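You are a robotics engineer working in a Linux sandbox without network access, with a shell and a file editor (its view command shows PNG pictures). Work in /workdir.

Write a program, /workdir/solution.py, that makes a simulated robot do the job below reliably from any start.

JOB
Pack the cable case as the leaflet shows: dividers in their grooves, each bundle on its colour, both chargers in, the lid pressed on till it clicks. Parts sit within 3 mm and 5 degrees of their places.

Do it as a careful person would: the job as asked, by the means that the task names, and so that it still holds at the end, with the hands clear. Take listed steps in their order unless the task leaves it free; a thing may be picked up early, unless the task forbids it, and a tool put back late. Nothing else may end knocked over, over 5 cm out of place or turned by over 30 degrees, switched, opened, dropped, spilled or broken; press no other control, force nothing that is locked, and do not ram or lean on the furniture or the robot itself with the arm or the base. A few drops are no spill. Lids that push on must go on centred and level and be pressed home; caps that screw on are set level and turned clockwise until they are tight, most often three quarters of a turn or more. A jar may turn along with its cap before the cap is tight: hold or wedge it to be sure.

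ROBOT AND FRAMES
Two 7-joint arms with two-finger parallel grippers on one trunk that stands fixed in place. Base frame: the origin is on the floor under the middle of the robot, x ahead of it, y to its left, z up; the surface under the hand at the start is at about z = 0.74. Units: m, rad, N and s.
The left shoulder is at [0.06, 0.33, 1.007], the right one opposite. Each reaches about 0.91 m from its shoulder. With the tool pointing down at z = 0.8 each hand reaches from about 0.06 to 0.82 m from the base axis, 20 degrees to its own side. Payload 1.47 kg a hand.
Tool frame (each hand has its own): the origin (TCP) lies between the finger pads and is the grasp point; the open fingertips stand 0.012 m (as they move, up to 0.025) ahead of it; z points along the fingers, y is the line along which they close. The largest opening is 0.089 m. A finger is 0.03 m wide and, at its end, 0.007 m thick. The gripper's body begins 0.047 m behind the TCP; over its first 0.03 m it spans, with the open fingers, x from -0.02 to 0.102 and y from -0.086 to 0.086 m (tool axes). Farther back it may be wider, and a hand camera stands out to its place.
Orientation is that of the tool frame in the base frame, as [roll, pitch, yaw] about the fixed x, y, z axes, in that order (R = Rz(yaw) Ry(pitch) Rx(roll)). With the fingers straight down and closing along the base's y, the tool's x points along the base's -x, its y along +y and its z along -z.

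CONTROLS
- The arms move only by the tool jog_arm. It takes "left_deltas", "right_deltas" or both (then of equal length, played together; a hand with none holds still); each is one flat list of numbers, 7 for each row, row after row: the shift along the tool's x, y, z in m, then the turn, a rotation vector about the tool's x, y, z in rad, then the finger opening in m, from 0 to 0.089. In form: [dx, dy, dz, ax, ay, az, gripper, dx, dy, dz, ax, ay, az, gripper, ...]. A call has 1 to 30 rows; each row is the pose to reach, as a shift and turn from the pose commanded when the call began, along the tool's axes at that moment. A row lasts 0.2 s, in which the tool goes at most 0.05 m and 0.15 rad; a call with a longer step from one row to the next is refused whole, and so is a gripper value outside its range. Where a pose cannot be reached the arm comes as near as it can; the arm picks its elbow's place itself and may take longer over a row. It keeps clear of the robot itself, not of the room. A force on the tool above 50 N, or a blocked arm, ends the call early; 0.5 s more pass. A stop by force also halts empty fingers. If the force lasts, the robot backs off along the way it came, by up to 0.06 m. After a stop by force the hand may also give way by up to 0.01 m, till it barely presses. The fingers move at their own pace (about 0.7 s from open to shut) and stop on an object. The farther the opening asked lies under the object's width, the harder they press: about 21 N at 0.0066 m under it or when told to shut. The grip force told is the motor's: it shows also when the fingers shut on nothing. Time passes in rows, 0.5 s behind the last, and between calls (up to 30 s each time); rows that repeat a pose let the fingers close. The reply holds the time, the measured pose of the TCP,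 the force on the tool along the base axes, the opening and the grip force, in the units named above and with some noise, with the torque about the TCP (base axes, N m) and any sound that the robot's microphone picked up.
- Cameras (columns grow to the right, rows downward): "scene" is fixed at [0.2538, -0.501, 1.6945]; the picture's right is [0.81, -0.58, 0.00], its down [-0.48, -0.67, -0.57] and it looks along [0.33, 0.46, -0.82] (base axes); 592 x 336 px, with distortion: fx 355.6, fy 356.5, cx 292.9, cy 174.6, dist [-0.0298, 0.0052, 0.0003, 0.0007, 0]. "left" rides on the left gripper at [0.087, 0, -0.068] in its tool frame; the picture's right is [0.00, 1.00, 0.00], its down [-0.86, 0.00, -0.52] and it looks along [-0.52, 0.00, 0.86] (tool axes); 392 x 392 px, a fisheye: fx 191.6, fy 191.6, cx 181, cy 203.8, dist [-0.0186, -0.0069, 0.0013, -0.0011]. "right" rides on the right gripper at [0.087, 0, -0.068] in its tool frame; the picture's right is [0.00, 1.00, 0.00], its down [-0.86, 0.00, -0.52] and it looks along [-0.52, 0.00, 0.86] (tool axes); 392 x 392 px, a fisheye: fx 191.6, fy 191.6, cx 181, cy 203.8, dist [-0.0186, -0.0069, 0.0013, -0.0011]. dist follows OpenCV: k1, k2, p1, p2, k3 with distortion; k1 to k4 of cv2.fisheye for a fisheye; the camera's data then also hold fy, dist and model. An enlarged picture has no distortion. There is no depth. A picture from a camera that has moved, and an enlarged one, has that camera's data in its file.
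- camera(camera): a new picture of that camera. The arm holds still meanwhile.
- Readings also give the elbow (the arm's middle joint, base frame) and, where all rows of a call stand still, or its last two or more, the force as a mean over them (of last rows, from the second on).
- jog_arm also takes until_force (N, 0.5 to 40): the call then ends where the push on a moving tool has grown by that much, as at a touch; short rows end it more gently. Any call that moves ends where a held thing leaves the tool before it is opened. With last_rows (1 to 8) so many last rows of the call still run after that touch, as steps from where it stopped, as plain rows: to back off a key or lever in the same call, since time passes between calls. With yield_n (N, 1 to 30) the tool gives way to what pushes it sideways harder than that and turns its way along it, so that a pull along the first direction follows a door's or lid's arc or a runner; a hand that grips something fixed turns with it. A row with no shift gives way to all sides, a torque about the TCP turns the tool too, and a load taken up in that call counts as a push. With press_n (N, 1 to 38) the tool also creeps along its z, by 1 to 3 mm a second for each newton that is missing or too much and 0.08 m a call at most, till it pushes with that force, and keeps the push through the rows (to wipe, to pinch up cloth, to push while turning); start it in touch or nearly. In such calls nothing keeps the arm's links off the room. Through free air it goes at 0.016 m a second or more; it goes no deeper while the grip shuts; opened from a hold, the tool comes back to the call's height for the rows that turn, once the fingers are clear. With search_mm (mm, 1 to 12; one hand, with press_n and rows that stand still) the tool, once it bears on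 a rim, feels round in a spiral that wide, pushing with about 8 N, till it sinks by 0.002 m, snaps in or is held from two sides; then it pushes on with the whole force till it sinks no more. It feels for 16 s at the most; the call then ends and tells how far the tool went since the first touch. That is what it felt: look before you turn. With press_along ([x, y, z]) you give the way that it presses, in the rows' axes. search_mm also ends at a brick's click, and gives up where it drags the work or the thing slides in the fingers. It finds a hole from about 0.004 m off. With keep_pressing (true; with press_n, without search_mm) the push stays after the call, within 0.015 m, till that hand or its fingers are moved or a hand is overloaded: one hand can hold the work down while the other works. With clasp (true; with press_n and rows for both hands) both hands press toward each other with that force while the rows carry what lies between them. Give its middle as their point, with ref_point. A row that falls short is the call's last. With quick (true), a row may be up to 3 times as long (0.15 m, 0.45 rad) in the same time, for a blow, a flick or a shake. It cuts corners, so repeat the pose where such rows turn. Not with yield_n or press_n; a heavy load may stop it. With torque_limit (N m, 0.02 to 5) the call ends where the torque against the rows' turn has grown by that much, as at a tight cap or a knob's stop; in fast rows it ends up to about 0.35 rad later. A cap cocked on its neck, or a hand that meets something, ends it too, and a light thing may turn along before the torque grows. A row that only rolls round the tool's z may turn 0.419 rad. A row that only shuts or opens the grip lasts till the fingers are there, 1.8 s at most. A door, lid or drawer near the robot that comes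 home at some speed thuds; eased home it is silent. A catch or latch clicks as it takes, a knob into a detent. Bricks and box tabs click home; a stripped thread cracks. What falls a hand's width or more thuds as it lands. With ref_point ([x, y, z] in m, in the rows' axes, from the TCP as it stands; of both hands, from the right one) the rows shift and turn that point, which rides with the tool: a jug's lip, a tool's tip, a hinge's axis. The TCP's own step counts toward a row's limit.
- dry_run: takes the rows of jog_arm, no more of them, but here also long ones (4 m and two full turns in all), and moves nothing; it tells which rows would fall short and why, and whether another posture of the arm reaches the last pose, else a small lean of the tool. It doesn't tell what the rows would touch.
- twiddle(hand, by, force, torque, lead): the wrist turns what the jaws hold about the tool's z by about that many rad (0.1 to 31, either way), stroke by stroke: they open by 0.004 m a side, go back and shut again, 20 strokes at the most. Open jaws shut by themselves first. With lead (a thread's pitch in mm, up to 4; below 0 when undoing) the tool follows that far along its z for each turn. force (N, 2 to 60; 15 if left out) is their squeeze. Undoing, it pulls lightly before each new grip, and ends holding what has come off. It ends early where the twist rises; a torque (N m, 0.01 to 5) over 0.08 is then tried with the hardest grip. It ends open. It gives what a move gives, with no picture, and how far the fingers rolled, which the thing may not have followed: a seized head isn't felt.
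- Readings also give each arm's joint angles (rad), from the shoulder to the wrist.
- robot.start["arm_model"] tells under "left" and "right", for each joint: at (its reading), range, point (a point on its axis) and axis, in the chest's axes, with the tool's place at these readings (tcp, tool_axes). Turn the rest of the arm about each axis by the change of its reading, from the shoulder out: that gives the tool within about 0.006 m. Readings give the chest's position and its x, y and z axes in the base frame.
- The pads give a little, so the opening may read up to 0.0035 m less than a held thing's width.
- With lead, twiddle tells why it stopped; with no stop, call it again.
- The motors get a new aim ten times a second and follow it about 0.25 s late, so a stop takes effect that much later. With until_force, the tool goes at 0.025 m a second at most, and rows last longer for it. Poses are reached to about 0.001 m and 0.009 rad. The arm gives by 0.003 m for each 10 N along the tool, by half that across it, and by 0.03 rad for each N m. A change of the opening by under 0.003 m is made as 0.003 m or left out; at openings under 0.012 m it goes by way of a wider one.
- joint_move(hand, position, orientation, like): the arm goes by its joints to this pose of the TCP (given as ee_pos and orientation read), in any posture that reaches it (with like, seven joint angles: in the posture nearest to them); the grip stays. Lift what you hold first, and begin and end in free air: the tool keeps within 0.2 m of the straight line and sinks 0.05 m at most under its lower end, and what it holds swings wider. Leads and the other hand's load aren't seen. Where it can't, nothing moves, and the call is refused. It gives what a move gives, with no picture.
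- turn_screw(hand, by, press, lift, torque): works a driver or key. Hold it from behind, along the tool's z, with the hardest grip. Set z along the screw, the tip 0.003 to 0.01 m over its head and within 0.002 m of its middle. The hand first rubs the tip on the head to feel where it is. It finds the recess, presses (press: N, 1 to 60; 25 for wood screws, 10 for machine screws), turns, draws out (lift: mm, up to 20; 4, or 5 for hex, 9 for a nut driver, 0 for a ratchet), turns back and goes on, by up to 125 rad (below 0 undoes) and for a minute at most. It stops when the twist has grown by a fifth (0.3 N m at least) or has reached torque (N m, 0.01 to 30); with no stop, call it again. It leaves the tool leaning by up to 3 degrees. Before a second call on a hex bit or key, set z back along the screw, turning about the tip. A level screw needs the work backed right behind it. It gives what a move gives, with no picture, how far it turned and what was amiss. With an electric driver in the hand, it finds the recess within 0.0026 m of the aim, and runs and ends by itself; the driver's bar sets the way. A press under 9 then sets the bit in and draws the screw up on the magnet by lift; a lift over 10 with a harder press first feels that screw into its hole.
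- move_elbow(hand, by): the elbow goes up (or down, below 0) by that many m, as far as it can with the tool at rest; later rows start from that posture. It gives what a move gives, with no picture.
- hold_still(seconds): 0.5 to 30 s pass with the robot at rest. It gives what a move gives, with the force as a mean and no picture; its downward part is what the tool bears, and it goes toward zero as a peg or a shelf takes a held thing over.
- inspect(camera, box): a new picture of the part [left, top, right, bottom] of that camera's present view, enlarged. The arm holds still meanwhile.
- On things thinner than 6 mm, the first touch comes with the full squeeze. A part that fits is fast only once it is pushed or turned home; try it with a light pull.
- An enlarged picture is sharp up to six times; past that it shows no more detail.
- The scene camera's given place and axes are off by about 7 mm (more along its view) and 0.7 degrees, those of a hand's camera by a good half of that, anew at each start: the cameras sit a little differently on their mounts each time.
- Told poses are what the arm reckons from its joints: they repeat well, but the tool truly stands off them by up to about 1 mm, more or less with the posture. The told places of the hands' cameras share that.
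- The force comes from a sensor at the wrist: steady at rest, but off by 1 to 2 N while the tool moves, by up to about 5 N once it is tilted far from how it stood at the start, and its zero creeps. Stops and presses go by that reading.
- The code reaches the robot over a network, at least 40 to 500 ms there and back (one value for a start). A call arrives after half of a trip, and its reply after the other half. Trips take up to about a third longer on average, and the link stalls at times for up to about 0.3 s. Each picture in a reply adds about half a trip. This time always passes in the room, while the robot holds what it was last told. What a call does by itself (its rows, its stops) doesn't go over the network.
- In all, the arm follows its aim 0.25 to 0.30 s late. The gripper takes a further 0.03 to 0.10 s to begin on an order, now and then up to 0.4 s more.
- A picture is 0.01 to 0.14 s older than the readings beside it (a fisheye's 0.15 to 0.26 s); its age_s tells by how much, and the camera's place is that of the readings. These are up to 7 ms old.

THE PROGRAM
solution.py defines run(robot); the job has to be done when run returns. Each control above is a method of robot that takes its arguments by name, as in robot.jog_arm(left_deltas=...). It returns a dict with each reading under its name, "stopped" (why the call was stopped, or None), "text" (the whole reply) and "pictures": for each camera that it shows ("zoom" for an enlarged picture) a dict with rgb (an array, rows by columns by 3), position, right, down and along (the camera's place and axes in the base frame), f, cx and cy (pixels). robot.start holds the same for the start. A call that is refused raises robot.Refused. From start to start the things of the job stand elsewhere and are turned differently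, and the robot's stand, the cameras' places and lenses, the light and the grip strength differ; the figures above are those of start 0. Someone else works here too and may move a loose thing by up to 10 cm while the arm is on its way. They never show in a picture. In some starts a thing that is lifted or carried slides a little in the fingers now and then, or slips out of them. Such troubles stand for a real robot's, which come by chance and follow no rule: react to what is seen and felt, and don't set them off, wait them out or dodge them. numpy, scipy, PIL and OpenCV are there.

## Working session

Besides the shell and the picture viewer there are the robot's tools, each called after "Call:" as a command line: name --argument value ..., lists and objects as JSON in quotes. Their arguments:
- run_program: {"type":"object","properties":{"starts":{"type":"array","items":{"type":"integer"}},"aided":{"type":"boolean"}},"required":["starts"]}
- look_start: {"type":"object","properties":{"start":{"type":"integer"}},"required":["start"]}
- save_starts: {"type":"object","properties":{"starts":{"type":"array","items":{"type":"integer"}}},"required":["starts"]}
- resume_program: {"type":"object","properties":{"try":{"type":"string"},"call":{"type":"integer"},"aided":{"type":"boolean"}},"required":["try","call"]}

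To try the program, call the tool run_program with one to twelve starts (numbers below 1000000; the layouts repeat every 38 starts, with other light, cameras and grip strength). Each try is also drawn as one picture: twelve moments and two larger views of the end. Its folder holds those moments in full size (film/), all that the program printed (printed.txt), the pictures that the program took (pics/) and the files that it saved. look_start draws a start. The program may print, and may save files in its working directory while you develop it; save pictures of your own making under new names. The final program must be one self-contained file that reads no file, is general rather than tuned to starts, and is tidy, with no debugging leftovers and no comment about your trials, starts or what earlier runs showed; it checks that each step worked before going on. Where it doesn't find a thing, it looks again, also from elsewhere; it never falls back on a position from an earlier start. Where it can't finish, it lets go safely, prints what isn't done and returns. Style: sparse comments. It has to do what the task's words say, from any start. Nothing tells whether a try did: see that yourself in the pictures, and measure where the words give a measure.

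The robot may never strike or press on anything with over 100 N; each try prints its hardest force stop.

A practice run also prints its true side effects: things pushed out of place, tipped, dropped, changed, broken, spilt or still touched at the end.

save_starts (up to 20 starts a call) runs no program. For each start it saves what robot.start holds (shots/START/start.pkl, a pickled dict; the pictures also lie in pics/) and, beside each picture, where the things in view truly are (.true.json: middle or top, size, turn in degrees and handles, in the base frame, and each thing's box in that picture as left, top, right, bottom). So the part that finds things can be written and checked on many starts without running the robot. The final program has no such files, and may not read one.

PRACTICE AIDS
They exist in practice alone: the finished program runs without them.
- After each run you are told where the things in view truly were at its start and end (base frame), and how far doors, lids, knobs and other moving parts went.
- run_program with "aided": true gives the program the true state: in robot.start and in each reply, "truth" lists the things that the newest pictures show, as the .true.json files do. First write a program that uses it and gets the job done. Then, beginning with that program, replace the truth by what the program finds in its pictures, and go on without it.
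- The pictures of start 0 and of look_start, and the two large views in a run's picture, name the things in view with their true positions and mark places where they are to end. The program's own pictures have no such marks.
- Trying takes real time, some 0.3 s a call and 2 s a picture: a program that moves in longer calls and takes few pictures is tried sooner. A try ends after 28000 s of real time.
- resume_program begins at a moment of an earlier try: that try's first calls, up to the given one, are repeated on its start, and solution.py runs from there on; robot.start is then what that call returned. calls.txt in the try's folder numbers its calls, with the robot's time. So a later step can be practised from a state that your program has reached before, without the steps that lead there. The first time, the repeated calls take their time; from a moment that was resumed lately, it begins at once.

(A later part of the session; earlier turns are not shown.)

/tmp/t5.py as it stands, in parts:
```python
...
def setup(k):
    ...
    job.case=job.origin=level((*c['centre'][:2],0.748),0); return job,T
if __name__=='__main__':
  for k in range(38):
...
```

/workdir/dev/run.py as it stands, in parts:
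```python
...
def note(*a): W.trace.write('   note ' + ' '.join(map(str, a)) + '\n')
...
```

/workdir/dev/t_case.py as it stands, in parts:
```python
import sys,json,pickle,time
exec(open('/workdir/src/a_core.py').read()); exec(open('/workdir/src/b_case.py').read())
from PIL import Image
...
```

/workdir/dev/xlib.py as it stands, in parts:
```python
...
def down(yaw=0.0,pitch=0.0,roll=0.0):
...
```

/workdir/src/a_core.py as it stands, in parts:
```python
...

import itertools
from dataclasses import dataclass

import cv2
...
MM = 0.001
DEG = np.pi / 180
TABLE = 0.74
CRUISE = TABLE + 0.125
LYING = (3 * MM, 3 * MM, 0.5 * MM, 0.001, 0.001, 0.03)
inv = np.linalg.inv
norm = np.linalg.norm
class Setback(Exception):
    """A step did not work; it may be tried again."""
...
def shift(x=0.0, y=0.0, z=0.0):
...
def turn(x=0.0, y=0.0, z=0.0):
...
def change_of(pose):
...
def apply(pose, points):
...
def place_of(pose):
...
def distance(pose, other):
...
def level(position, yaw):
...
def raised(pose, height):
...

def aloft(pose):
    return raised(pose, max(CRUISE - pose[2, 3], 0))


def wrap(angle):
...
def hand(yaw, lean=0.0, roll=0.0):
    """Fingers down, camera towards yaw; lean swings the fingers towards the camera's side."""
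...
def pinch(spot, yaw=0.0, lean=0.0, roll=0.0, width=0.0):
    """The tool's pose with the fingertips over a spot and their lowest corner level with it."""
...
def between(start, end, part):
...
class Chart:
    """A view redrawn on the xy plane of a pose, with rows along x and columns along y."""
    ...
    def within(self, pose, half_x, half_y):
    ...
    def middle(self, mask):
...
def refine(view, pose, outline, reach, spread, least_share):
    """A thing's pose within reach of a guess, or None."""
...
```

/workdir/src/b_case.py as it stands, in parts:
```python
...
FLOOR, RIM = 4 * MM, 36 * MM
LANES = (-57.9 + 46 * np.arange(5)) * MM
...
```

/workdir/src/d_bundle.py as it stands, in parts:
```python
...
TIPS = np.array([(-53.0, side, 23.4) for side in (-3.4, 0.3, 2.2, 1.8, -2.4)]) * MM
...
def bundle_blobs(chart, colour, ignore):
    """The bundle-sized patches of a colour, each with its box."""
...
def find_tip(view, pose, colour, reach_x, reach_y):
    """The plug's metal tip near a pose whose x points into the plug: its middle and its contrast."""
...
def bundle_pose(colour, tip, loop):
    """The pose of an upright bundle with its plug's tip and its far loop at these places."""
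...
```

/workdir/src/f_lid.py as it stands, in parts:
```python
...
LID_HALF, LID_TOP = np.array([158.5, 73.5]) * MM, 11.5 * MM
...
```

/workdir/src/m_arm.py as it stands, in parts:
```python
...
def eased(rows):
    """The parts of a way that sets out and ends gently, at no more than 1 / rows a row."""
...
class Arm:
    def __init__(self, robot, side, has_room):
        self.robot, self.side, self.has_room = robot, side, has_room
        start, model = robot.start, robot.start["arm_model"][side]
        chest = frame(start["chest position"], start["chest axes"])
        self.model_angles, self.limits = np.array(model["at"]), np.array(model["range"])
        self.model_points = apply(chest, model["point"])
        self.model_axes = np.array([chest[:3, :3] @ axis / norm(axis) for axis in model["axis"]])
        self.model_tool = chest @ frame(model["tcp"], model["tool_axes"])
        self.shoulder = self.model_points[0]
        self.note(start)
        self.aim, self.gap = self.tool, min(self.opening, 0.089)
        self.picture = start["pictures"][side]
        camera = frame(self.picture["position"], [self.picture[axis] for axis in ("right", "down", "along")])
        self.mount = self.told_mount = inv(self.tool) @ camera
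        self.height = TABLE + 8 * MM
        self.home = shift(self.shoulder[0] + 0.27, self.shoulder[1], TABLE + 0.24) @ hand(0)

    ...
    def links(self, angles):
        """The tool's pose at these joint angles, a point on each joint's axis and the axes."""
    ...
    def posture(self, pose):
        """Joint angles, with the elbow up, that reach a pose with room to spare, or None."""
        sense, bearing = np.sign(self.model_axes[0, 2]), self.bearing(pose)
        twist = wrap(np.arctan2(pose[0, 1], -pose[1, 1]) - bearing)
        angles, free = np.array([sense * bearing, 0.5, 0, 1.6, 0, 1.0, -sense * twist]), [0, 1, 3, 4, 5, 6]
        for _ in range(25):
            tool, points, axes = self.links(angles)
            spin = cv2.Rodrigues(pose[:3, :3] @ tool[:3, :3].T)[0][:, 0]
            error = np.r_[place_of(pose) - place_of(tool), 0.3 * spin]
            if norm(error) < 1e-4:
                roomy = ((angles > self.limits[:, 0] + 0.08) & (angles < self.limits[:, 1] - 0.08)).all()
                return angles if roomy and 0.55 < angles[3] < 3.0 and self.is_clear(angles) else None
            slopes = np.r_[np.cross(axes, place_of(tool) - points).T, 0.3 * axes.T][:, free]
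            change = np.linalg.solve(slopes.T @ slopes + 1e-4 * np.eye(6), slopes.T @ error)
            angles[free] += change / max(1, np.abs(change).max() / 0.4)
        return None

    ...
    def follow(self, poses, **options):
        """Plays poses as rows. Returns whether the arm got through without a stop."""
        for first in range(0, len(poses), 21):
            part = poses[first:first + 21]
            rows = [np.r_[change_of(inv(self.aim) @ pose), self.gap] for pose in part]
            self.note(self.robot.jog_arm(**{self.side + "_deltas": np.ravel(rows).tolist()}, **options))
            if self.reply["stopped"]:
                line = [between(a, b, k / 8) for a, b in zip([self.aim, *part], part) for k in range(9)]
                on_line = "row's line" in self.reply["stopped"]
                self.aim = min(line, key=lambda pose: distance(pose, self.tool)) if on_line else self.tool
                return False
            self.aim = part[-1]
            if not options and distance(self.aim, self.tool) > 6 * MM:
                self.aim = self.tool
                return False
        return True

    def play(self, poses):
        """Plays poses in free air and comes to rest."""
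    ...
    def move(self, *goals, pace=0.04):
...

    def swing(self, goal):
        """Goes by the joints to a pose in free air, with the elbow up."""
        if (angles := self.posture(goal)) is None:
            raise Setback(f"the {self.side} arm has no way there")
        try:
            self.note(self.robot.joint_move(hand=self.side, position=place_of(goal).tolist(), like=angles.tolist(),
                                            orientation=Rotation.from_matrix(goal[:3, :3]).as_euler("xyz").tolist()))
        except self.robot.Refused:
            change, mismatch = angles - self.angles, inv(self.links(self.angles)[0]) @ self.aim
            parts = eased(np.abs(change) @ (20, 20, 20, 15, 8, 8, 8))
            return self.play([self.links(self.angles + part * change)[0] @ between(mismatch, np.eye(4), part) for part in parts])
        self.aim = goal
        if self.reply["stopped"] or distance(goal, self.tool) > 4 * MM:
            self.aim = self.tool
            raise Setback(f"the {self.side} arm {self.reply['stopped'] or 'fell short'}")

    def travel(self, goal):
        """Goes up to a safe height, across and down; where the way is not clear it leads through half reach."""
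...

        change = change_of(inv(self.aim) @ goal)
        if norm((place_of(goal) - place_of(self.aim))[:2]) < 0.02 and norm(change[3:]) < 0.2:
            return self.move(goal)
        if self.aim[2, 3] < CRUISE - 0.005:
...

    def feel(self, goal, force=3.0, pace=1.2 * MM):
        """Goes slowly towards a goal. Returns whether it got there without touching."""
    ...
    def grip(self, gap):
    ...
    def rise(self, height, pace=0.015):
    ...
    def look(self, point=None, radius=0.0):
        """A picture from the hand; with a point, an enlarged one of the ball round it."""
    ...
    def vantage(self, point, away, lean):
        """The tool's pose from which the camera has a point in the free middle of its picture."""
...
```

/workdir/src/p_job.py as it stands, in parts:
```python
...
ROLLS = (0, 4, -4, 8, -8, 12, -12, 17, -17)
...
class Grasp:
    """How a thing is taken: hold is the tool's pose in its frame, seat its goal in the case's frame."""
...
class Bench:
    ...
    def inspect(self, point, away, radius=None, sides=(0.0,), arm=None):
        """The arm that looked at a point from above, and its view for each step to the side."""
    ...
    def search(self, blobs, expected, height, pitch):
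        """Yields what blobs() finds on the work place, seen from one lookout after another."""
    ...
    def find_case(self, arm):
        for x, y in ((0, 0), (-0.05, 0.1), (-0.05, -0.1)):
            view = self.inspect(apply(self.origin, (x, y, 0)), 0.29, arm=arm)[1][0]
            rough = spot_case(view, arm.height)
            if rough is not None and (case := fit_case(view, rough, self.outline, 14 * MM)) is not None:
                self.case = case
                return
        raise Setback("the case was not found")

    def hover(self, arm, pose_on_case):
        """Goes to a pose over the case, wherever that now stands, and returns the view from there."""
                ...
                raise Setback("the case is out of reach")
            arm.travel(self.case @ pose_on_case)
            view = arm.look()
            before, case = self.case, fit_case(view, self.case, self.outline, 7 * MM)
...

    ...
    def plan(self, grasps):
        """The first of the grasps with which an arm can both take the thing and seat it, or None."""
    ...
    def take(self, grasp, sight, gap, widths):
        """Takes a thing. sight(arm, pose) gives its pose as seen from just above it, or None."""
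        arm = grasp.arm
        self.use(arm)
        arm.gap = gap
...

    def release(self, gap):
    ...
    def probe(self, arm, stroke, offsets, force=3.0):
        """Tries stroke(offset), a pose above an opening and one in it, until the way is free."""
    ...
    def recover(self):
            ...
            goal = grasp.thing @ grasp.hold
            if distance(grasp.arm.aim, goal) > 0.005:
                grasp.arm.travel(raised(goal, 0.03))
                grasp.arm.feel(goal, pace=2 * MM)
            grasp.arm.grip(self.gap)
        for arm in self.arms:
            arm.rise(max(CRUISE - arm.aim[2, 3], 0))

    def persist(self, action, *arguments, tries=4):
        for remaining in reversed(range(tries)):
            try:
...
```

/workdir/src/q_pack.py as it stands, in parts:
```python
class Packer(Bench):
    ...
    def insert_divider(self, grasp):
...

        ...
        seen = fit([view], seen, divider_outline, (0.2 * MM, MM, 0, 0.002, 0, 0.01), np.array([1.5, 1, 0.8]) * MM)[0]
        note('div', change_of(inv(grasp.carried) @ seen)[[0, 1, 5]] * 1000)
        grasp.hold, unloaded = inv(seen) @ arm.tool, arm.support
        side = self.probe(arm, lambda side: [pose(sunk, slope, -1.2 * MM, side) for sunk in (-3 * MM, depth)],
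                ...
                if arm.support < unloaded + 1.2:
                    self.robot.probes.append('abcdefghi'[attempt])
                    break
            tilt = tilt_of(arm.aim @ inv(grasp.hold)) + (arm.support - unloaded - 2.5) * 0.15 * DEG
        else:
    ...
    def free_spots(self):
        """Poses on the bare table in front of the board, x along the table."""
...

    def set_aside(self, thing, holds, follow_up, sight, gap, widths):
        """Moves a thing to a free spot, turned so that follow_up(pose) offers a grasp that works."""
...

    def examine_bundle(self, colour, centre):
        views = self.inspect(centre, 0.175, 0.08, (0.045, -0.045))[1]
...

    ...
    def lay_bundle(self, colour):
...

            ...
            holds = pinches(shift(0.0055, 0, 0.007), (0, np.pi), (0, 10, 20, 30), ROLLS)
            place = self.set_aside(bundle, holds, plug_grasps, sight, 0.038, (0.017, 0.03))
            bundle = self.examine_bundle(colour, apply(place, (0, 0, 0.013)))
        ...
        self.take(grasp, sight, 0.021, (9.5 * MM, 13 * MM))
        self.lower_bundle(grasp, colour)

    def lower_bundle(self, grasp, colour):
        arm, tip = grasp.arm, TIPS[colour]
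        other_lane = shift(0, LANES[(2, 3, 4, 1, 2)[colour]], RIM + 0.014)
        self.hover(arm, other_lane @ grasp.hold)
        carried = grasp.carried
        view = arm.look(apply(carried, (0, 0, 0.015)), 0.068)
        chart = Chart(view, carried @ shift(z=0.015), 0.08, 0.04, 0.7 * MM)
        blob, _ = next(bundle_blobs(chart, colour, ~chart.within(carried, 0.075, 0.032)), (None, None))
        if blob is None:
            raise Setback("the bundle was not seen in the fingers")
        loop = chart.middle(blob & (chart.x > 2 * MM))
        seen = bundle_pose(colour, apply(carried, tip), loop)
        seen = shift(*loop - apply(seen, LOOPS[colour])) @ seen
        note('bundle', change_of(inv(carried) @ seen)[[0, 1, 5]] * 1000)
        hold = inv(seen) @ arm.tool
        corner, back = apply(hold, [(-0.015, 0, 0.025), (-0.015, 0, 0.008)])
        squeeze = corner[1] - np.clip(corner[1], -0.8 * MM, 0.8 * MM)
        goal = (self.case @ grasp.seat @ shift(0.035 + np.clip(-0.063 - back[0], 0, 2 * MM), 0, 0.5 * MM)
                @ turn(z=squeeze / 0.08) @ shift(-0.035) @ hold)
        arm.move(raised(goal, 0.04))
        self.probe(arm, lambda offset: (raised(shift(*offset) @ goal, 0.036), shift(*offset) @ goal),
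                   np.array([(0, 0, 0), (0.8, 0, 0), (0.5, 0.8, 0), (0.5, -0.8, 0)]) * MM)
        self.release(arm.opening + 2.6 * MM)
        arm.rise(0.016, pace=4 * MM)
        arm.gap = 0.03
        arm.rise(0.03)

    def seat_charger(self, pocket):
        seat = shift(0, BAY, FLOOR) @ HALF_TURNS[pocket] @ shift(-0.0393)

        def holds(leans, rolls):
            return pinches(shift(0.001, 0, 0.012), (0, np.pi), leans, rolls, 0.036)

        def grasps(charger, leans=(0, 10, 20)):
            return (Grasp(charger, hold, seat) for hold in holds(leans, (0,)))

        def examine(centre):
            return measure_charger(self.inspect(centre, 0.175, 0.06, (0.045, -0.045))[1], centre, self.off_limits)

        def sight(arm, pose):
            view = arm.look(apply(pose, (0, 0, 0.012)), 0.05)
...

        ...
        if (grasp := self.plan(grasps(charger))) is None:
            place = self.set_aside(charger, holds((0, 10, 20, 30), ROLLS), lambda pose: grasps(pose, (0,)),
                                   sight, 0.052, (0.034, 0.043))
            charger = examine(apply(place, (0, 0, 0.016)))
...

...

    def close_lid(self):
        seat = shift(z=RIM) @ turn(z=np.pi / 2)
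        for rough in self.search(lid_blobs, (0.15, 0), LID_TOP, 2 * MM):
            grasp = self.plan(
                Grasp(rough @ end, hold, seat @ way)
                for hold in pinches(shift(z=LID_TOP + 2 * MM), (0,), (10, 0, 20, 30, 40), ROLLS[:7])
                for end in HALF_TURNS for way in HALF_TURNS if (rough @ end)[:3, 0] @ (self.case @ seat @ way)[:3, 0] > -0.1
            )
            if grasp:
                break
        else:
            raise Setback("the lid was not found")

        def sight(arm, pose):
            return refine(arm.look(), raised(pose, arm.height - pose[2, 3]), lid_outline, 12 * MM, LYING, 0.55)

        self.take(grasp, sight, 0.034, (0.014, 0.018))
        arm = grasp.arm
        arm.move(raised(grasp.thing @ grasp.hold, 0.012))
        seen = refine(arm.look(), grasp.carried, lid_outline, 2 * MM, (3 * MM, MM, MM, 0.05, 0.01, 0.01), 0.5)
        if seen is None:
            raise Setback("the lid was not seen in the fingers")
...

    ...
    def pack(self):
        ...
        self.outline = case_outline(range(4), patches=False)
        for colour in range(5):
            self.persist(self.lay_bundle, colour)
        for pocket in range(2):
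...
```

```bash
cd /workdir && cp -r src /tmp/src_029 && python3 - <<'E'
import re
def sub(f,a,b,n=1):
    s=open(f).read(); assert s.count(a)>=1,(f,a); open(f,'w').write(s.replace(a,b) if n==0 else s.replace(a,b,n))
A,M,P,Q='src/a_core.py','src/m_arm.py','src/p_job.py','src/q_pack.py'
sub(A,"CRUISE = TABLE + 0.125\n","CRUISE, CARRY = TABLE + 0.125, TABLE + 0.104\n")
sub(A,'''def aloft(pose):
    return raised(pose, max(CRUISE - pose[2, 3], 0))
''','''def aloft(pose, height=CRUISE):
    return raised(pose, max(height - pose[2, 3], 0))


def twisted(pose, angle):
    return level(place_of(pose), angle) @ shift(*-place_of(pose)) @ pose


def heading(tool):
    return np.arctan2(tool[0, 1], -tool[1, 1])
''')
sub(M,"wrap(np.arctan2(pose[0, 1], -pose[1, 1]) - bearing)","wrap(heading(pose) - bearing)")
sub(M,"        self.shoulder = self.model_points[0]\n","        self.shoulder, self.wrist = self.model_points[0], apply(inv(self.model_tool), self.model_points[4])\n")
sub(M,'''                on_line = "row's line" in self.reply["stopped"]
                self.aim = min(line, key=lambda pose: distance(pose, self.tool)) if on_line else self.tool
                return False
''','''                self.aim = min(line, key=lambda pose: distance(pose, self.tool))
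                if "row's line" not in self.reply["stopped"]:
                    self.settle()
                return False
''')
sub(M,'''                self.aim = self.tool
                return False
        return True

    def play''','''                self.settle()
                return False
        return True

    def settle(self):
        """Comes to rest after a stop, and goes on from where the tool is."""
        self.note({**self.robot.hold_still(seconds=1), "stopped": self.reply["stopped"], "text": self.reply["text"]})
        self.aim = self.tool

    def play''')
s=open(M).read()
a=s.index("    def swing"); b=s.index("    def travel")
s=s[:a]+'''    def glide(self, goal):
        """Goes across, turning about the upright, so that what the hand holds stays level."""
        def wrist(pose):
            return (apply(pose, self.wrist) - self.shoulder)[:2]

        if (angles := self.posture(goal)) is None:
            raise Setback(f"the {self.side} arm has no way there")
        twist = np.ptp(np.unwrap([heading(self.links(part)[0]) for part in np.linspace(self.angles, angles, 16)]))
        headings = np.unwrap([heading(self.links(part)[0]) for part in np.linspace(self.angles, angles, 16)])
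        twist = headings[-1] - headings[0]
        start, end, poses = self.aim, twisted(goal, -twist), []
        reaches = norm(wrist(start)), norm(wrist(goal))
        turning = abs(twist) + norm(change_of(inv(start) @ end)[3:])
        for part in eased(max(distance(start, goal) / 0.025, turning / 0.12)):
            pose = twisted(between(start, end, part), part * twist)
            reach = norm(wrist(pose))
            excess = 1 - np.clip(reach, min(*reaches, 0.25), max(*reaches, 0.58)) / reach
            poses.append(shift(*-excess * wrist(pose)) @ pose)
        self.play(poses)

    def swing(self, goal):
        """Goes by the joints to a pose in free air, with the elbow up."""
        if (angles := self.posture(goal)) is None:
            raise Setback(f"the {self.side} arm has no way there")
        try:
            self.note(self.robot.joint_move(hand=self.side, position=place_of(goal).tolist(), like=angles.tolist(),
                                            orientation=Rotation.from_matrix(goal[:3, :3]).as_euler("xyz").tolist()))
        except self.robot.Refused:
            return self.glide(goal)
        self.aim = goal
        if self.reply["stopped"] or distance(goal, self.tool) > 4 * MM:
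            self.settle()
            raise Setback(f"the {self.side} arm {self.reply['stopped'] or 'fell short'}")

    def is_near(self, goal):
        return norm((goal - self.aim)[:2, 3]) < 0.02 and norm(change_of(inv(self.aim) @ goal)[3:]) < 0.2

    def carry(self, goal):
        """Takes what the hand holds just high enough to clear the case, across and down."""
        if not self.is_near(goal):
            if self.aim[2, 3] < CARRY - 2 * MM:
                self.move(aloft(self.aim, CARRY), pace=0.02)
            self.glide(aloft(goal, CARRY))
        self.move(goal, pace=0.02)

'''+s[b:]
s=s.replace('''        twist = np.ptp(np.unwrap([heading(self.links(part)[0]) for part in np.linspace(self.angles, angles, 16)]))
''','')
s=s.replace('''        change = change_of(inv(self.aim) @ goal)
        if norm((place_of(goal) - place_of(self.aim))[:2]) < 0.02 and norm(change[3:]) < 0.2:
''','''        if self.is_near(goal):
''')
open(M,'w').write(s)

sub(P,'''        for x, y in ((0, 0), (-0.05, 0.1), (-0.05, -0.1)):
            view = self.inspect(apply(self.origin, (x, y, 0)), 0.29, arm=arm)[1][0]
''','''        for x, y in ((0, 0), (-0.05, 0.1), (-0.05, -0.1)):
            if self.grasp:
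                arm.rise(0.04)
                view = arm.look()
            else:
                view = self.inspect(apply(self.origin, (x, y, 0)), 0.29, arm=arm)[1][0]
''')
sub(P,'''            arm.travel(self.case @ pose_on_case)
''','''            (arm.carry if self.grasp else arm.travel)(self.case @ pose_on_case)
''')
sub(P,'''            if distance(grasp.arm.aim, goal) > 0.005:
                grasp.arm.travel(raised(goal, 0.03))
                grasp.arm.feel(goal, pace=2 * MM)
            grasp.arm.grip(self.gap)
        for arm in self.arms:
            arm.rise(max(CRUISE - arm.aim[2, 3], 0))
''','''            if distance(grasp.arm.aim, goal) > 0.005:
                with suppress(Setback):
                    grasp.arm.carry(raised(goal, 0.03))
                    grasp.arm.feel(goal, pace=2 * MM)
            grasp.arm.grip(self.gap)
        for arm in self.arms:
            with suppress(Setback):
                arm.move(aloft(arm.aim), pace=0.01)
''')
sub(A,"import itertools\n","import itertools\nfrom contextlib import suppress\n")

s=open(Q).read()
s=s.replace("        note('div', change_of(inv(grasp.carried) @ seen)[[0, 1, 5]] * 1000)\n","")
s=s.replace("                    self.robot.probes.append('abcdefghi'[attempt])\n","")
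a=s.index("    def set_aside"); b=s.index("    def examine_bundle")
s=s[:a]+'''    def free_places(self):
        return (spot @ turn(z=yaw * DEG) for spot in self.free_spots() for yaw in (0, 180, 25, -25, 155, -155))

    def set_aside(self, thing, holds, places, follow_up, sight, gap, widths):
        """Moves a thing to one of the places at which follow_up(pose) offers a grasp that works."""
        places = list(itertools.islice((place for place in places if self.plan(follow_up(place))), 6))
        grasp = self.plan(Grasp(thing, hold, inv(self.case) @ place) for hold in holds for place in places)
        if grasp is None:
            raise Setback("it lies out of reach")
        place = self.case @ grasp.seat
        self.take(grasp, sight, gap, widths)
        grasp.arm.carry(raised(place @ grasp.hold, 0.02))
        grasp.arm.feel(raised(place @ grasp.hold, -4 * MM), pace=1.5 * MM)
        self.release(gap)
        grasp.arm.rise(0.05)
        return place

'''+s[b:]
s=s.replace("self.set_aside(bundle, holds, plug_grasps,","self.set_aside(bundle, holds, self.free_places(), plug_grasps,")
s=s.replace("self.set_aside(charger, holds((0, 10, 20, 30), ROLLS), lambda pose: grasps(pose, (0,)),\n                                   sight,","self.set_aside(charger, holds((0, 10, 20, 30), ROLLS), self.free_places(),\n                                   lambda pose: grasps(pose, (0,)), sight,")
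a=s.index("    def lower_bundle"); b=s.index("    def seat_charger")
s=s[:a]+'''    def lower_bundle(self, grasp, colour):
        arm, tip = grasp.arm, TIPS[colour]
        beside = np.clip(LANES[colour] + 0.092 * np.sign(arm.shoulder[1]), -0.15, 0.22)
        arm.carry(self.case @ shift(0, beside, RIM + 0.014) @ grasp.hold)
        carried = grasp.carried
        view = arm.look(apply(carried, (0, 0, 0.015)), 0.068)
        chart = Chart(view, carried @ shift(z=0.015), 0.08, 0.04, 0.7 * MM)
        blob, _ = next(bundle_blobs(chart, colour, ~chart.within(carried, 0.075, 0.032)), (None, None))
        if blob is None:
            raise Setback("the bundle was not seen in the fingers")
        seen = bundle_pose(colour, apply(carried, tip), chart.middle(blob & (chart.x > 2 * MM)))
        note('bundle', change_of(inv(carried) @ seen)[[0, 1, 5]] * 1000)
        hold = inv(seen) @ arm.tool
        corner, back = apply(hold, [(-0.015, 0, 0.025), (-0.015, 0, 0.008)])
        squeeze = corner[1] - np.clip(corner[1], -0.8 * MM, 0.8 * MM)
        goal = (grasp.seat @ shift(0.035 + np.clip(-0.063 - back[0], 0, 2 * MM), 0, 0.5 * MM)
                @ turn(z=squeeze / 0.08) @ shift(-0.035) @ hold)
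        self.hover(arm, raised(goal, 0.046))
        self.probe(arm, lambda offset: [self.case @ shift(*offset, z) @ goal for z in (0.036, 0.009)],
                   np.array([(0, 0), (0.8, 0), (0.5, 0.8), (0.5, -0.8), (1.6, 0)]) * MM)
        arm.feel(raised(arm.aim, -0.009), force=6)
        self.release(arm.opening + 2.6 * MM)
        arm.rise(0.016, pace=4 * MM)
        arm.gap = 0.03
        arm.rise(0.03)

    def centre_bundle(self, arm, colour):
        """Looks at a bundle in its lane and, where it is off its place, slides it there under the fingertips."""
        seat = shift(0, LANES[colour], FLOOR)
        for _ in range(4):
            arm.gap = 0.0
            view = self.hover(arm, inv(self.case) @ arm.vantage(apply(self.case @ seat, TIPS[colour] / 2), 0.15, 11 * DEG))
            tip, _ = find_tip(view, self.case @ seat @ shift(*TIPS[colour]), colour, 11 * MM, 11 * MM)
            if tip is None:
                raise Setback("the bundle is not in its lane")
            error = (apply(inv(self.case @ seat), tip) - TIPS[colour]) * (1, 0.4, 0)
            note('lane', colour, error * 1000)
            if norm(error) < 1.9 * MM:
                return
            top = next(top for lean in (0, 10, 20, 30)
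                       if arm.reaches(top := pinch(self.case @ seat @ shift(0.005, 0, 0.026), 0, lean * DEG)))
            push = shift(*self.case[:3, :3] @ error / 2)
            arm.travel(raised(push @ top, 0.015))
            arm.feel(raised(push @ top, -5 * MM), force=4)
            arm.move(inv(push @ push) @ arm.aim, pace=1 * MM)
            arm.rise(0.02, pace=6 * MM)
        raise Setback("the bundle does not stay on its place")

'''+s[b:]
s=s.replace('''        self.lower_bundle(grasp, colour)
''','''        self.lower_bundle(grasp, colour)
        self.centre_bundle(grasp.arm, colour)
''')
a=s.index("    def close_lid"); b=s.index("        arm = grasp.arm\n        arm.move(raised(grasp.thing @ grasp.hold, 0.012))")
s=s[:a]+'''    def close_lid(self):
        seat, handle = shift(z=RIM) @ turn(z=np.pi / 2), shift(z=LID_TOP + 2 * MM)

        def grasps(lid, leans=(10, 0, 20, 30)):
            ways = [way for way in HALF_TURNS if lid[:3, 0] @ (self.case @ seat @ way)[:3, 0] > -0.1]
            return (Grasp(lid @ end, hold, seat @ way @ end)
                    for hold in pinches(handle, (0,), leans) for end in HALF_TURNS for way in ways)

        def sight(arm, pose):
            return refine(arm.look(), raised(pose, arm.height - pose[2, 3]), lid_outline, 12 * MM, LYING, 0.55)

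        if (lid := next(self.search(lid_blobs, (0.15, 0), LID_TOP, 2 * MM), None)) is None:
            raise Setback("the lid was not found")
        if (grasp := self.plan(grasps(lid))) is None:
            way = np.sign(lid[:3, 0] @ self.case[:3, 1])
            places = [self.case @ shift(0.162, y) @ turn(z=way * np.pi / 2) for y in (0.11, -0.11, 0.16, -0.16)]
            lid = self.set_aside(lid, pinches(handle, (0, np.pi), (10, 0, 20, 30, 40), ROLLS), places,
                                 lambda pose: grasps(pose, (10, 20)), sight, 0.034, (0.014, 0.022))
            grasp = self.plan(grasps(lid))
        self.take(grasp, sight, 0.034, (0.014, 0.018))
'''+s[b:]
s=s.replace("for colour in range(5):\n            self.persist","for colour in reversed(range(5)):\n            self.persist")
open(Q,'w').write(s)
E
cat > /tmp/t13.py <<'E'
exec(open('/tmp/t5.py').read().split("if __name__")[0])
job,T=setup(3); a=job.arms[1]
def play(poses):
    P=[a.aim]+poses; st=np.array([[distance(p,q),norm(change_of(inv(p)@q)[3:])] for p,q in zip(P,P[1:])]); print(len(poses),st.max(0),distance(poses[-1],goal),norm(change_of(inv(poses[-1])@goal)[3:]))
a.play=play
for (p,y),(q,z) in ((((-.152,-.057,.1),90),((-.053,.08,.1),0)),(((.05,-.28,.1),-90),((0,.1,.1),180)),):
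    a.aim=job.case@shift(*p)@hand(y*DEG,20*DEG); a.angles=a.posture(a.aim); goal=job.case@shift(*q)@hand(z*DEG,20*DEG); print(a.angles,a.posture(goal)); a.glide(goal)
E
python3 /tmp/t13.py; ./build.sh dev/rec.py dev/run.py
```

```text
[ 0.47 -0.12  0.    2.6   0.59  0.58 -1.59] [ 0.73  0.3   0.    2.11 -0.48  0.52  1.12]
18 [0.01 0.11] 6.938893903907228e-17 3.1323396535841195e-22
[ 0.1   0.39  0.    1.91 -0.44  0.93  1.95] [ 0.58  0.87  0.    1.07  0.19  1.5  -2.61]
54 [0.01 0.11] 2.7755575615628914e-17 1.8985931907821036e-17
1486 solution.py
```

Call:
run_program --starts '[3,15,6,27,1,2,8,11]' --aided true

```text
start 3: the program ran to its end; ended at 325 s after 205 calls; force stops 0; side effects: none; picture: runs/030_start3/film.png
truly, at the start (base frame, m): case divider middle [0.51, -0.34, 0.766], turned -90.0 degrees; case divider middle [0.546, -0.34, 0.766], turned -90.0 degrees; case divider middle [0.582, -0.34, 0.766], turned -90.0 degrees; case divider middle [0.618, -0.34, 0.766], turned -90.0 degrees; cable bundle middle [0.716, 0.221, 0.761], turned 3.0 degrees; cable bundle middle [0.705, 0.29, 0.761], turned -2.0 degrees; cable bundle middle [0.601, 0.319, 0.757], turned 73.0 degrees; cable bundle middle [0.523, 0.162, 0.761], turned 151.0 degrees; cable bundle middle [0.684, 0.152, 0.761], turned -4.0 degrees; travel charger middle [0.668, -0.272, 0.759], turned -103.0 degrees; travel charger middle [0.688, -0.403, 0.759], turned -94.0 degrees; case lid middle [0.718, -0.06, 0.762], turned -90.0 degrees; cable case middle [0.544, -0.06, 0.766], turned -90.0 degrees; green work board middle [0.628, -0.06, 0.75], turned -90.0 degrees
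truly, at the end (base frame, m): case divider middle [0.548, 0.044, 0.767], turned 179.0 degrees; case divider middle [0.547, -0.342, 0.766], turned -90.0 degrees; case divider middle [0.583, -0.34, 0.766], turned -90.0 degrees; case divider middle [0.619, -0.34, 0.766], turned -90.0 degrees; cable bundle middle [0.716, 0.221, 0.761], turned 3.0 degrees; cable bundle middle [0.705, 0.29, 0.761], turned -2.0 degrees; cable bundle middle [0.601, 0.319, 0.757], turned 73.0 degrees; cable bundle middle [0.523, 0.162, 0.761], turned 151.0 degrees; cable bundle middle [0.684, 0.152, 0.761], turned -4.0 degrees; travel charger middle [0.668, -0.272, 0.759], turned -103.0 degrees; travel charger middle [0.688, -0.403, 0.759], turned -94.0 degrees; case lid middle [0.718, -0.06, 0.762], turned -90.0 degrees; orange t-shirt middle [0.537, -0.585, 0.767], its own corners (two of the hem, then the upper outer ends) [[0.528, -0.624, 0.746], [0.546, -0.638, 0.745], [0.628, -0.592, 0.746], [0.458, -0.681, 0.745]], the middle of its top edge [0.488, -0.581, 0.745], 25% lying open; laundry basket middle [0.55, -0.592, 0.76], turned -90.0 degrees; blue flannel middle [0.757, -0.54, 0.762], its own corners [[0.772, -0.57, 0.743], [0.748, -0.655, 0.752], [0.817, -0.602, 0.743], [0.736, -0.447, 0.745]], 26% lying open; cable case middle [0.547, -0.059, 0.766], turned -91.0 degrees
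set_divider: the divider is not in its grooves
  # at 73
set_divider: it did not go in
  # at 110
set_divider: it did not go in
  # at 153
set_divider: it did not go in
  # at 196
GAVE UP it did not go in
probes 1
1:

start 15: the program ran to its end; ended at 920 s after 551 calls; force stops 0; side effects: none; picture: runs/030_start15/film.png
truly, at the start (base frame, m): case divider middle [0.51, -0.34, 0.766], turned -90.0 degrees; case divider middle [0.546, -0.34, 0.766], turned -90.0 degrees; case divider middle [0.582, -0.34, 0.766], turned -90.0 degrees; case divider middle [0.618, -0.34, 0.766], turned -90.0 degrees; cable bundle middle [0.564, 0.317, 0.76], turned -172.0 degrees; cable bundle middle [0.701, 0.324, 0.758], turned -140.0 degrees; cable bundle middle [0.556, 0.26, 0.761], turned 6.0 degrees; cable bundle middle [0.561, 0.175, 0.761], turned -5.0 degrees; cable bundle middle [0.721, 0.183, 0.761], turned 125.0 degrees; travel charger middle [0.716, -0.277, 0.759], turned 176.0 degrees; travel charger middle [0.701, -0.387, 0.759], turned 33.0 degrees; case lid middle [0.718, -0.06, 0.762], turned -90.0 degrees; cable case middle [0.544, -0.06, 0.766], turned -90.0 degrees; green work board middle [0.628, -0.06, 0.75], turned -90.0 degrees
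truly, at the end (base frame, m): case divider middle [0.552, 0.043, 0.767], turned 180.0 degrees; case divider middle [0.551, -0.003, 0.767], turned 180.0 degrees; case divider middle [0.551, -0.095, 0.767], turned 180.0 degrees; case divider middle [0.551, -0.049, 0.767], turned 180.0 degrees; cable bundle middle [0.551, 0.067, 0.765], turned -2.0 degrees; cable bundle middle [0.551, 0.021, 0.765], turned 1.0 degrees; cable bundle middle [0.55, -0.027, 0.765], turned 1.0 degrees; cable bundle middle [0.55, -0.071, 0.765], turned 0.0 degrees; cable bundle middle [0.55, -0.117, 0.765], turned -1.0 degrees; travel charger middle [0.519, -0.176, 0.763], turned -90.0 degrees; travel charger middle [0.581, -0.176, 0.763], turned 90.0 degrees; case lid middle [0.551, -0.06, 0.791], turned -90.0 degrees; orange t-shirt middle [0.537, -0.585, 0.767], its own corners (two of the hem, then the upper outer ends) [[0.528, -0.624, 0.746], [0.546, -0.638, 0.745], [0.628, -0.592, 0.746], [0.458, -0.681, 0.745]], the middle of its top edge [0.488, -0.581, 0.745], 25% lying open; cable case middle [0.551, -0.06, 0.766], turned -90.0 degrees; laundry basket middle [0.55, -0.592, 0.76], turned -90.0 degrees
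probes 1111111111111
12:

start 6: the program ran to its end; ended at 1065 s after 580 calls; force stops 0; side effects: none; picture: runs/030_start6/film.png
truly, at the start (base frame, m): case divider middle [0.56, -0.24, 0.766], turned -90.0 degrees; case divider middle [0.596, -0.24, 0.766], turned -90.0 degrees; case divider middle [0.632, -0.24, 0.766], turned -90.0 degrees; case divider middle [0.668, -0.24, 0.766], turned -90.0 degrees; cable bundle middle [0.766, 0.321, 0.761], turned 3.0 degrees; cable bundle middle [0.784, 0.395, 0.761], turned -149.0 degrees; cable bundle middle [0.678, 0.428, 0.757], turned -83.0 degrees; cable bundle middle [0.634, 0.269, 0.761], turned -88.0 degrees; cable bundle middle [0.766, 0.252, 0.761], turned 0.0 degrees; travel charger middle [0.736, -0.171, 0.759], turned 84.0 degrees; travel charger middle [0.809, -0.276, 0.759], turned 0.0 degrees; case lid middle [0.768, 0.04, 0.762], turned -90.0 degrees; cable case middle [0.595, 0.04, 0.766], turned -90.0 degrees; orange t-shirt middle [0.587, -0.485, 0.767], its own corners (two of the hem, then the upper outer ends) [[0.578, -0.524, 0.746], [0.596, -0.538, 0.745], [0.678, -0.492, 0.746], [0.508, -0.581, 0.745]], the middle of its top edge [0.538, -0.481, 0.745], 25% lying open; laundry basket middle [0.6, -0.492, 0.76], turned -90.0 degrees
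truly, at the end (base frame, m): case divider middle [0.597, 0.147, 0.767], turned 179.0 degrees; case divider middle [0.596, 0.101, 0.767], turned 179.0 degrees; case divider middle [0.595, 0.009, 0.767], turned 179.0 degrees; case divider middle [0.595, 0.055, 0.767], turned 179.0 degrees; cable bundle middle [0.596, 0.171, 0.765], turned -3.0 degrees; cable bundle middle [0.596, 0.125, 0.765], turned 0.0 degrees; cable bundle middle [0.595, 0.078, 0.765], turned 0.0 degrees; cable bundle middle [0.595, 0.034, 0.765], turned 1.0 degrees; cable bundle middle [0.592, -0.012, 0.765], turned -2.0 degrees; travel charger middle [0.563, -0.071, 0.763], turned -91.0 degrees; travel charger middle [0.624, -0.073, 0.763], turned 89.0 degrees; case lid middle [0.595, 0.044, 0.791], turned -91.0 degrees; orange t-shirt middle [0.587, -0.485, 0.767], its own corners (two of the hem, then the upper outer ends) [[0.578, -0.524, 0.746], [0.596, -0.538, 0.745], [0.678, -0.492, 0.746], [0.508, -0.581, 0.745]], the middle of its top edge [0.538, -0.481, 0.745], 25% lying open; laundry basket middle [0.6, -0.492, 0.76], turned -90.0 degrees
set_divider: the divider stuck in its grooves
  # at 95
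  # slid 550 case lid [-2. -0.  9.] tilt 0 op 0.0336
probes 11111111114112
12: bun(-2,2,0,-1,t0)

start 27: the program ran to its end; ended at 781 s after 523 calls; force stops 0; side effects: none; picture: runs/030_start27/film.png
truly, at the start (base frame, m): case divider middle [0.56, -0.29, 0.766], turned -90.0 degrees; case divider middle [0.596, -0.29, 0.766], turned -90.0 degrees; case divider middle [0.632, -0.29, 0.766], turned -90.0 degrees; case divider middle [0.668, -0.29, 0.766], turned -90.0 degrees; cable bundle middle [0.766, 0.271, 0.761], turned 3.0 degrees; cable bundle middle [0.702, 0.368, 0.758], turned -89.0 degrees; cable bundle middle [0.606, 0.31, 0.761], turned 6.0 degrees; cable bundle middle [0.611, 0.225, 0.761], turned -5.0 degrees; cable bundle middle [0.824, 0.372, 0.758], turned -85.0 degrees; travel charger middle [0.716, -0.247, 0.759], turned -78.0 degrees; travel charger middle [0.811, -0.291, 0.759], turned 111.0 degrees; case lid middle [0.768, -0.01, 0.762], turned -90.0 degrees; cable case middle [0.594, -0.01, 0.766], turned -90.0 degrees; green work board middle [0.678, -0.01, 0.75], turned -90.0 degrees; orange t-shirt middle [0.587, -0.535, 0.767], its own corners (two of the hem, then the upper outer ends) [[0.578, -0.574, 0.746], [0.596, -0.588, 0.745], [0.678, -0.542, 0.746], [0.508, -0.631, 0.745]], the middle of its top edge [0.538, -0.531, 0.745], 25% lying open
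truly, at the end (base frame, m): case divider middle [0.598, 0.09, 0.767], turned 180.0 degrees; case divider middle [0.598, 0.044, 0.767], turned 180.0 degrees; case divider middle [0.598, -0.002, 0.767], turned 180.0 degrees; case divider middle [0.598, -0.048, 0.767], turned 180.0 degrees; cable bundle middle [0.597, 0.114, 0.765], turned -1.0 degrees; cable bundle middle [0.597, 0.067, 0.765], turned 2.0 degrees; cable bundle middle [0.597, 0.02, 0.765], turned 2.0 degrees; cable bundle middle [0.596, -0.024, 0.765], turned 1.0 degrees; cable bundle middle [0.596, -0.069, 0.765], turned -1.0 degrees; travel charger middle [0.566, -0.13, 0.763], turned -90.0 degrees; travel charger middle [0.628, -0.13, 0.763], turned 90.0 degrees; case lid middle [0.597, -0.013, 0.791], turned -90.0 degrees; orange t-shirt middle [0.587, -0.535, 0.767], its own corners (two of the hem, then the upper outer ends) [[0.578, -0.574, 0.746], [0.596, -0.588, 0.745], [0.678, -0.542, 0.746], [0.508, -0.631, 0.745]], the middle of its top edge [0.538, -0.531, 0.745], 25% lying open; laundry basket middle [0.6, -0.542, 0.76], turned -90.0 degrees
  # slid 495 case lid [-3. -1. 12.] tilt 0 op 0.0335
probes 1111111111311
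12:

start 1: the program ran to its end; ended at 797 s after 463 calls; force stops 0; side effects: none; picture: runs/030_start1/film.png
truly, at the start (base frame, m): case divider middle [0.51, -0.24, 0.766], turned -90.0 degrees; case divider middle [0.546, -0.24, 0.766], turned -90.0 degrees; case divider middle [0.582, -0.24, 0.766], turned -90.0 degrees; case divider middle [0.618, -0.24, 0.766], turned -90.0 degrees; cable bundle middle [0.716, 0.321, 0.761], turned 3.0 degrees; cable bundle middle [0.731, 0.42, 0.758], turned 74.0 degrees; cable bundle middle [0.556, 0.384, 0.761], turned 23.0 degrees; cable bundle middle [0.532, 0.23, 0.761], turned 178.0 degrees; cable bundle middle [0.716, 0.252, 0.761], turned 0.0 degrees; travel charger middle [0.723, -0.17, 0.759], turned 80.0 degrees; travel charger middle [0.736, -0.299, 0.759], turned -65.0 degrees; case lid middle [0.718, 0.04, 0.762], turned -90.0 degrees; cable case middle [0.545, 0.04, 0.766], turned -90.0 degrees; green work board middle [0.628, 0.04, 0.75], turned -90.0 degrees; orange t-shirt middle [0.537, -0.485, 0.767], its own corners (two of the hem, then the upper outer ends) [[0.528, -0.524, 0.746], [0.546, -0.538, 0.745], [0.628, -0.492, 0.746], [0.458, -0.581, 0.745]], the middle of its top edge [0.488, -0.481, 0.745], 25% lying open; laundry basket middle [0.55, -0.492, 0.76], turned -90.0 degrees
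truly, at the end (base frame, m): case divider middle [0.546, 0.142, 0.767], turned 179.0 degrees; case divider middle [0.545, 0.096, 0.767], turned 179.0 degrees; case divider middle [0.545, 0.051, 0.767], turned 179.0 degrees; case divider middle [0.545, 0.005, 0.767], turned 179.0 degrees; cable bundle middle [0.545, 0.166, 0.765], turned -2.0 degrees; cable bundle middle [0.545, 0.119, 0.765], turned -1.0 degrees; cable bundle middle [0.545, 0.073, 0.765], turned 1.0 degrees; cable bundle middle [0.545, 0.027, 0.765], turned 0.0 degrees; cable bundle middle [0.544, -0.018, 0.765], turned -2.0 degrees; travel charger middle [0.512, -0.076, 0.763], turned -90.0 degrees; travel charger middle [0.575, -0.077, 0.763], turned 90.0 degrees; case lid middle [0.545, 0.04, 0.791], turned -91.0 degrees; orange t-shirt middle [0.537, -0.485, 0.767], its own corners (two of the hem, then the upper outer ends) [[0.528, -0.524, 0.746], [0.546, -0.538, 0.745], [0.628, -0.492, 0.746], [0.458, -0.581, 0.745]], the middle of its top edge [0.488, -0.481, 0.745], 25% lying open; laundry basket middle [0.55, -0.492, 0.76], turned -90.0 degrees; cable case middle [0.545, 0.04, 0.766], turned -91.0 degrees
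probes 1111111111111
12: bun(-2,0,0,-1,t0)

start 2: the program ran to its end; ended at 977 s after 552 calls; force stops 0; side effects: none; picture: runs/030_start2/film.png
truly, at the start (base frame, m): case divider middle [0.51, -0.29, 0.766], turned -90.0 degrees; case divider middle [0.546, -0.29, 0.766], turned -90.0 degrees; case divider middle [0.582, -0.29, 0.766], turned -90.0 degrees; case divider middle [0.618, -0.29, 0.766], turned -90.0 degrees; cable bundle middle [0.716, 0.271, 0.761], turned 3.0 degrees; cable bundle middle [0.753, 0.368, 0.758], turned -107.0 degrees; cable bundle middle [0.487, 0.371, 0.758], turned -85.0 degrees; cable bundle middle [0.561, 0.225, 0.761], turned -5.0 degrees; cable bundle middle [0.736, 0.181, 0.761], turned 0.0 degrees; travel charger middle [0.693, -0.217, 0.759], turned 40.0 degrees; travel charger middle [0.766, -0.321, 0.759], turned 167.0 degrees; case lid middle [0.718, -0.01, 0.762], turned -90.0 degrees; cable case middle [0.544, -0.01, 0.766], turned -90.0 degrees; green work board middle [0.628, -0.01, 0.75], turned -90.0 degrees; orange t-shirt middle [0.537, -0.535, 0.767], its own corners (two of the hem, then the upper outer ends) [[0.528, -0.574, 0.746], [0.546, -0.588, 0.745], [0.628, -0.542, 0.746], [0.458, -0.631, 0.745]], the middle of its top edge [0.488, -0.531, 0.745], 25% lying open
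truly, at the end (base frame, m): case divider middle [0.549, 0.093, 0.767], turned -180.0 degrees; case divider middle [0.549, 0.047, 0.767], turned -180.0 degrees; case divider middle [0.549, -0.045, 0.767], turned -180.0 degrees; case divider middle [0.55, 0.001, 0.767], turned -180.0 degrees; cable bundle middle [0.549, 0.117, 0.765], turned -1.0 degrees; cable bundle middle [0.548, 0.07, 0.765], turned 2.0 degrees; cable bundle middle [0.549, 0.023, 0.765], turned 2.0 degrees; cable bundle middle [0.549, -0.021, 0.765], turned 1.0 degrees; cable bundle middle [0.549, -0.067, 0.765], turned 0.0 degrees; travel charger middle [0.518, -0.126, 0.763], turned -90.0 degrees; travel charger middle [0.581, -0.126, 0.763], turned 90.0 degrees; case lid middle [0.549, -0.01, 0.791], turned -90.0 degrees; orange t-shirt middle [0.537, -0.535, 0.767], its own corners (two of the hem, then the upper outer ends) [[0.528, -0.574, 0.746], [0.546, -0.588, 0.745], [0.628, -0.542, 0.746], [0.458, -0.631, 0.745]], the middle of its top edge [0.488, -0.531, 0.745], 25% lying open; laundry basket middle [0.55, -0.542, 0.76], turned -90.0 degrees; cable case middle [0.549, -0.01, 0.766], turned -90.0 degrees
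close_lid: it did not go in
  # at 514
probes 11111111111211
12:

start 8: the program ran to its end; ended at 898 s after 507 calls; force stops 0; side effects: none; picture: runs/030_start8/film.png
truly, at the start (base frame, m): case divider middle [0.56, -0.24, 0.766], turned -90.0 degrees; case divider middle [0.596, -0.24, 0.766], turned -90.0 degrees; case divider middle [0.632, -0.24, 0.766], turned -90.0 degrees; case divider middle [0.668, -0.24, 0.766], turned -90.0 degrees; cable bundle middle [0.766, 0.321, 0.761], turned 3.0 degrees; cable bundle middle [0.729, 0.396, 0.761], turned -28.0 degrees; cable bundle middle [0.595, 0.429, 0.757], turned -149.0 degrees; cable bundle middle [0.59, 0.282, 0.761], turned -175.0 degrees; cable bundle middle [0.766, 0.252, 0.761], turned 0.0 degrees; travel charger middle [0.75, -0.296, 0.759], turned 175.0 degrees; travel charger middle [0.504, -0.179, 0.758], turned -121.0 degrees; case lid middle [0.768, 0.04, 0.762], turned -90.0 degrees; cable case middle [0.595, 0.04, 0.766], turned -90.0 degrees; orange t-shirt middle [0.587, -0.485, 0.767], its own corners (two of the hem, then the upper outer ends) [[0.578, -0.524, 0.746], [0.596, -0.538, 0.745], [0.678, -0.492, 0.746], [0.508, -0.581, 0.745]], the middle of its top edge [0.538, -0.481, 0.745], 25% lying open; green work board middle [0.678, 0.04, 0.75], turned -90.0 degrees; laundry basket middle [0.6, -0.492, 0.76], turned -90.0 degrees
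truly, at the end (base frame, m): case divider middle [0.596, 0.144, 0.767], turned 180.0 degrees; case divider middle [0.596, 0.098, 0.767], turned 180.0 degrees; case divider middle [0.595, 0.053, 0.767], turned 180.0 degrees; case divider middle [0.595, 0.006, 0.767], turned 180.0 degrees; cable bundle middle [0.595, 0.167, 0.765], turned -2.0 degrees; cable bundle middle [0.594, 0.12, 0.765], turned 1.0 degrees; cable bundle middle [0.595, 0.074, 0.765], turned 1.0 degrees; cable bundle middle [0.595, 0.03, 0.765], turned 1.0 degrees; cable bundle middle [0.594, -0.016, 0.765], turned -1.0 degrees; travel charger middle [0.626, -0.075, 0.763], turned 90.0 degrees; travel charger middle [0.564, -0.075, 0.763], turned -90.0 degrees; case lid middle [0.595, 0.041, 0.791], turned -90.0 degrees; orange t-shirt middle [0.587, -0.485, 0.767], its own corners (two of the hem, then the upper outer ends) [[0.578, -0.524, 0.746], [0.596, -0.538, 0.745], [0.678, -0.492, 0.746], [0.508, -0.581, 0.745]], the middle of its top edge [0.538, -0.481, 0.745], 25% lying open; laundry basket middle [0.6, -0.492, 0.76], turned -90.0 degrees
  # slid 479 case lid [-2.  0. 13.] tilt 0 op 0.0335
probes 1111111111111
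12:

start 11: the program ran to its end; ended at 258 s after 167 calls; force stops 0; side effects: none; picture: runs/030_start11/film.png
truly, at the start (base frame, m): case divider middle [0.56, -0.34, 0.766], turned -90.0 degrees; case divider middle [0.596, -0.34, 0.766], turned -90.0 degrees; case divider middle [0.632, -0.34, 0.766], turned -90.0 degrees; case divider middle [0.668, -0.34, 0.766], turned -90.0 degrees; cable bundle middle [0.766, 0.221, 0.761], turned 3.0 degrees; cable bundle middle [0.719, 0.333, 0.757], turned -108.0 degrees; cable bundle middle [0.593, 0.291, 0.76], turned -48.0 degrees; cable bundle middle [0.611, 0.175, 0.761], turned -5.0 degrees; cable bundle middle [0.766, 0.152, 0.761], turned 0.0 degrees; travel charger middle [0.741, -0.279, 0.759], turned -133.0 degrees; travel charger middle [0.786, -0.386, 0.759], turned -163.0 degrees; case lid middle [0.768, -0.06, 0.762], turned -90.0 degrees; cable case middle [0.594, -0.06, 0.766], turned -90.0 degrees; orange t-shirt middle [0.587, -0.585, 0.767], its own corners (two of the hem, then the upper outer ends) [[0.578, -0.624, 0.746], [0.596, -0.638, 0.745], [0.678, -0.592, 0.746], [0.508, -0.681, 0.745]], the middle of its top edge [0.538, -0.581, 0.745], 25% lying open; laundry basket middle [0.6, -0.592, 0.76], turned -90.0 degrees; green work board middle [0.678, -0.06, 0.75], turned -90.0 degrees
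truly, at the end (base frame, m): case divider middle [0.633, -0.34, 0.766], turned -90.0 degrees; case divider middle [0.655, -0.313, 0.761], turned -90.0 degrees; cable bundle middle [0.766, 0.221, 0.761], turned 3.0 degrees; cable bundle middle [0.72, 0.333, 0.757], turned -108.0 degrees; cable bundle middle [0.593, 0.291, 0.76], turned -48.0 degrees; cable bundle middle [0.611, 0.175, 0.761], turned -5.0 degrees; cable bundle middle [0.766, 0.152, 0.761], turned 0.0 degrees; travel charger middle [0.741, -0.279, 0.759], turned -133.0 degrees; travel charger middle [0.786, -0.386, 0.759], turned -163.0 degrees; case lid middle [0.768, -0.06, 0.762], turned -90.0 degrees; orange t-shirt middle [0.587, -0.585, 0.767], its own corners (two of the hem, then the upper outer ends) [[0.578, -0.624, 0.746], [0.596, -0.638, 0.745], [0.678, -0.592, 0.746], [0.508, -0.681, 0.745]], the middle of its top edge [0.538, -0.581, 0.745], 25% lying open; laundry basket middle [0.6, -0.592, 0.76], turned -90.0 degrees; blue flannel middle [0.807, -0.54, 0.762], its own corners [[0.822, -0.57, 0.743], [0.798, -0.655, 0.752], [0.867, -0.602, 0.743], [0.786, -0.447, 0.745]], 26% lying open; cable case middle [0.596, -0.061, 0.766], turned -90.0 degrees; green work board middle [0.678, -0.06, 0.75], turned -90.0 degrees; amenity leaflet middle [0.964, -0.255, 0.873], turned -90.0 degrees
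  # slid 94 case divider [-2.  0.  4.] tilt 1 op 0.0029
set_divider: the divider stuck in its grooves
  # at 95
  # 139 stopped in row 6 (right hand): the held thing left the tool; the commanded pose is now the
  # slid 139 case divider [-46.  12.  48.] tilt 90 op 0.0
set_divider: the right arm stopped in row 6 (right hand): the held thing left the tool; the commanded pose is now the measured one
  # at 140
set_divider: it is no longer where it was
  # at 148
set_divider: it is no longer where it was
  # at 156
set_divider: it is no longer where it was
  # at 164
GAVE UP it is no longer where it was
probes 111
2:
```

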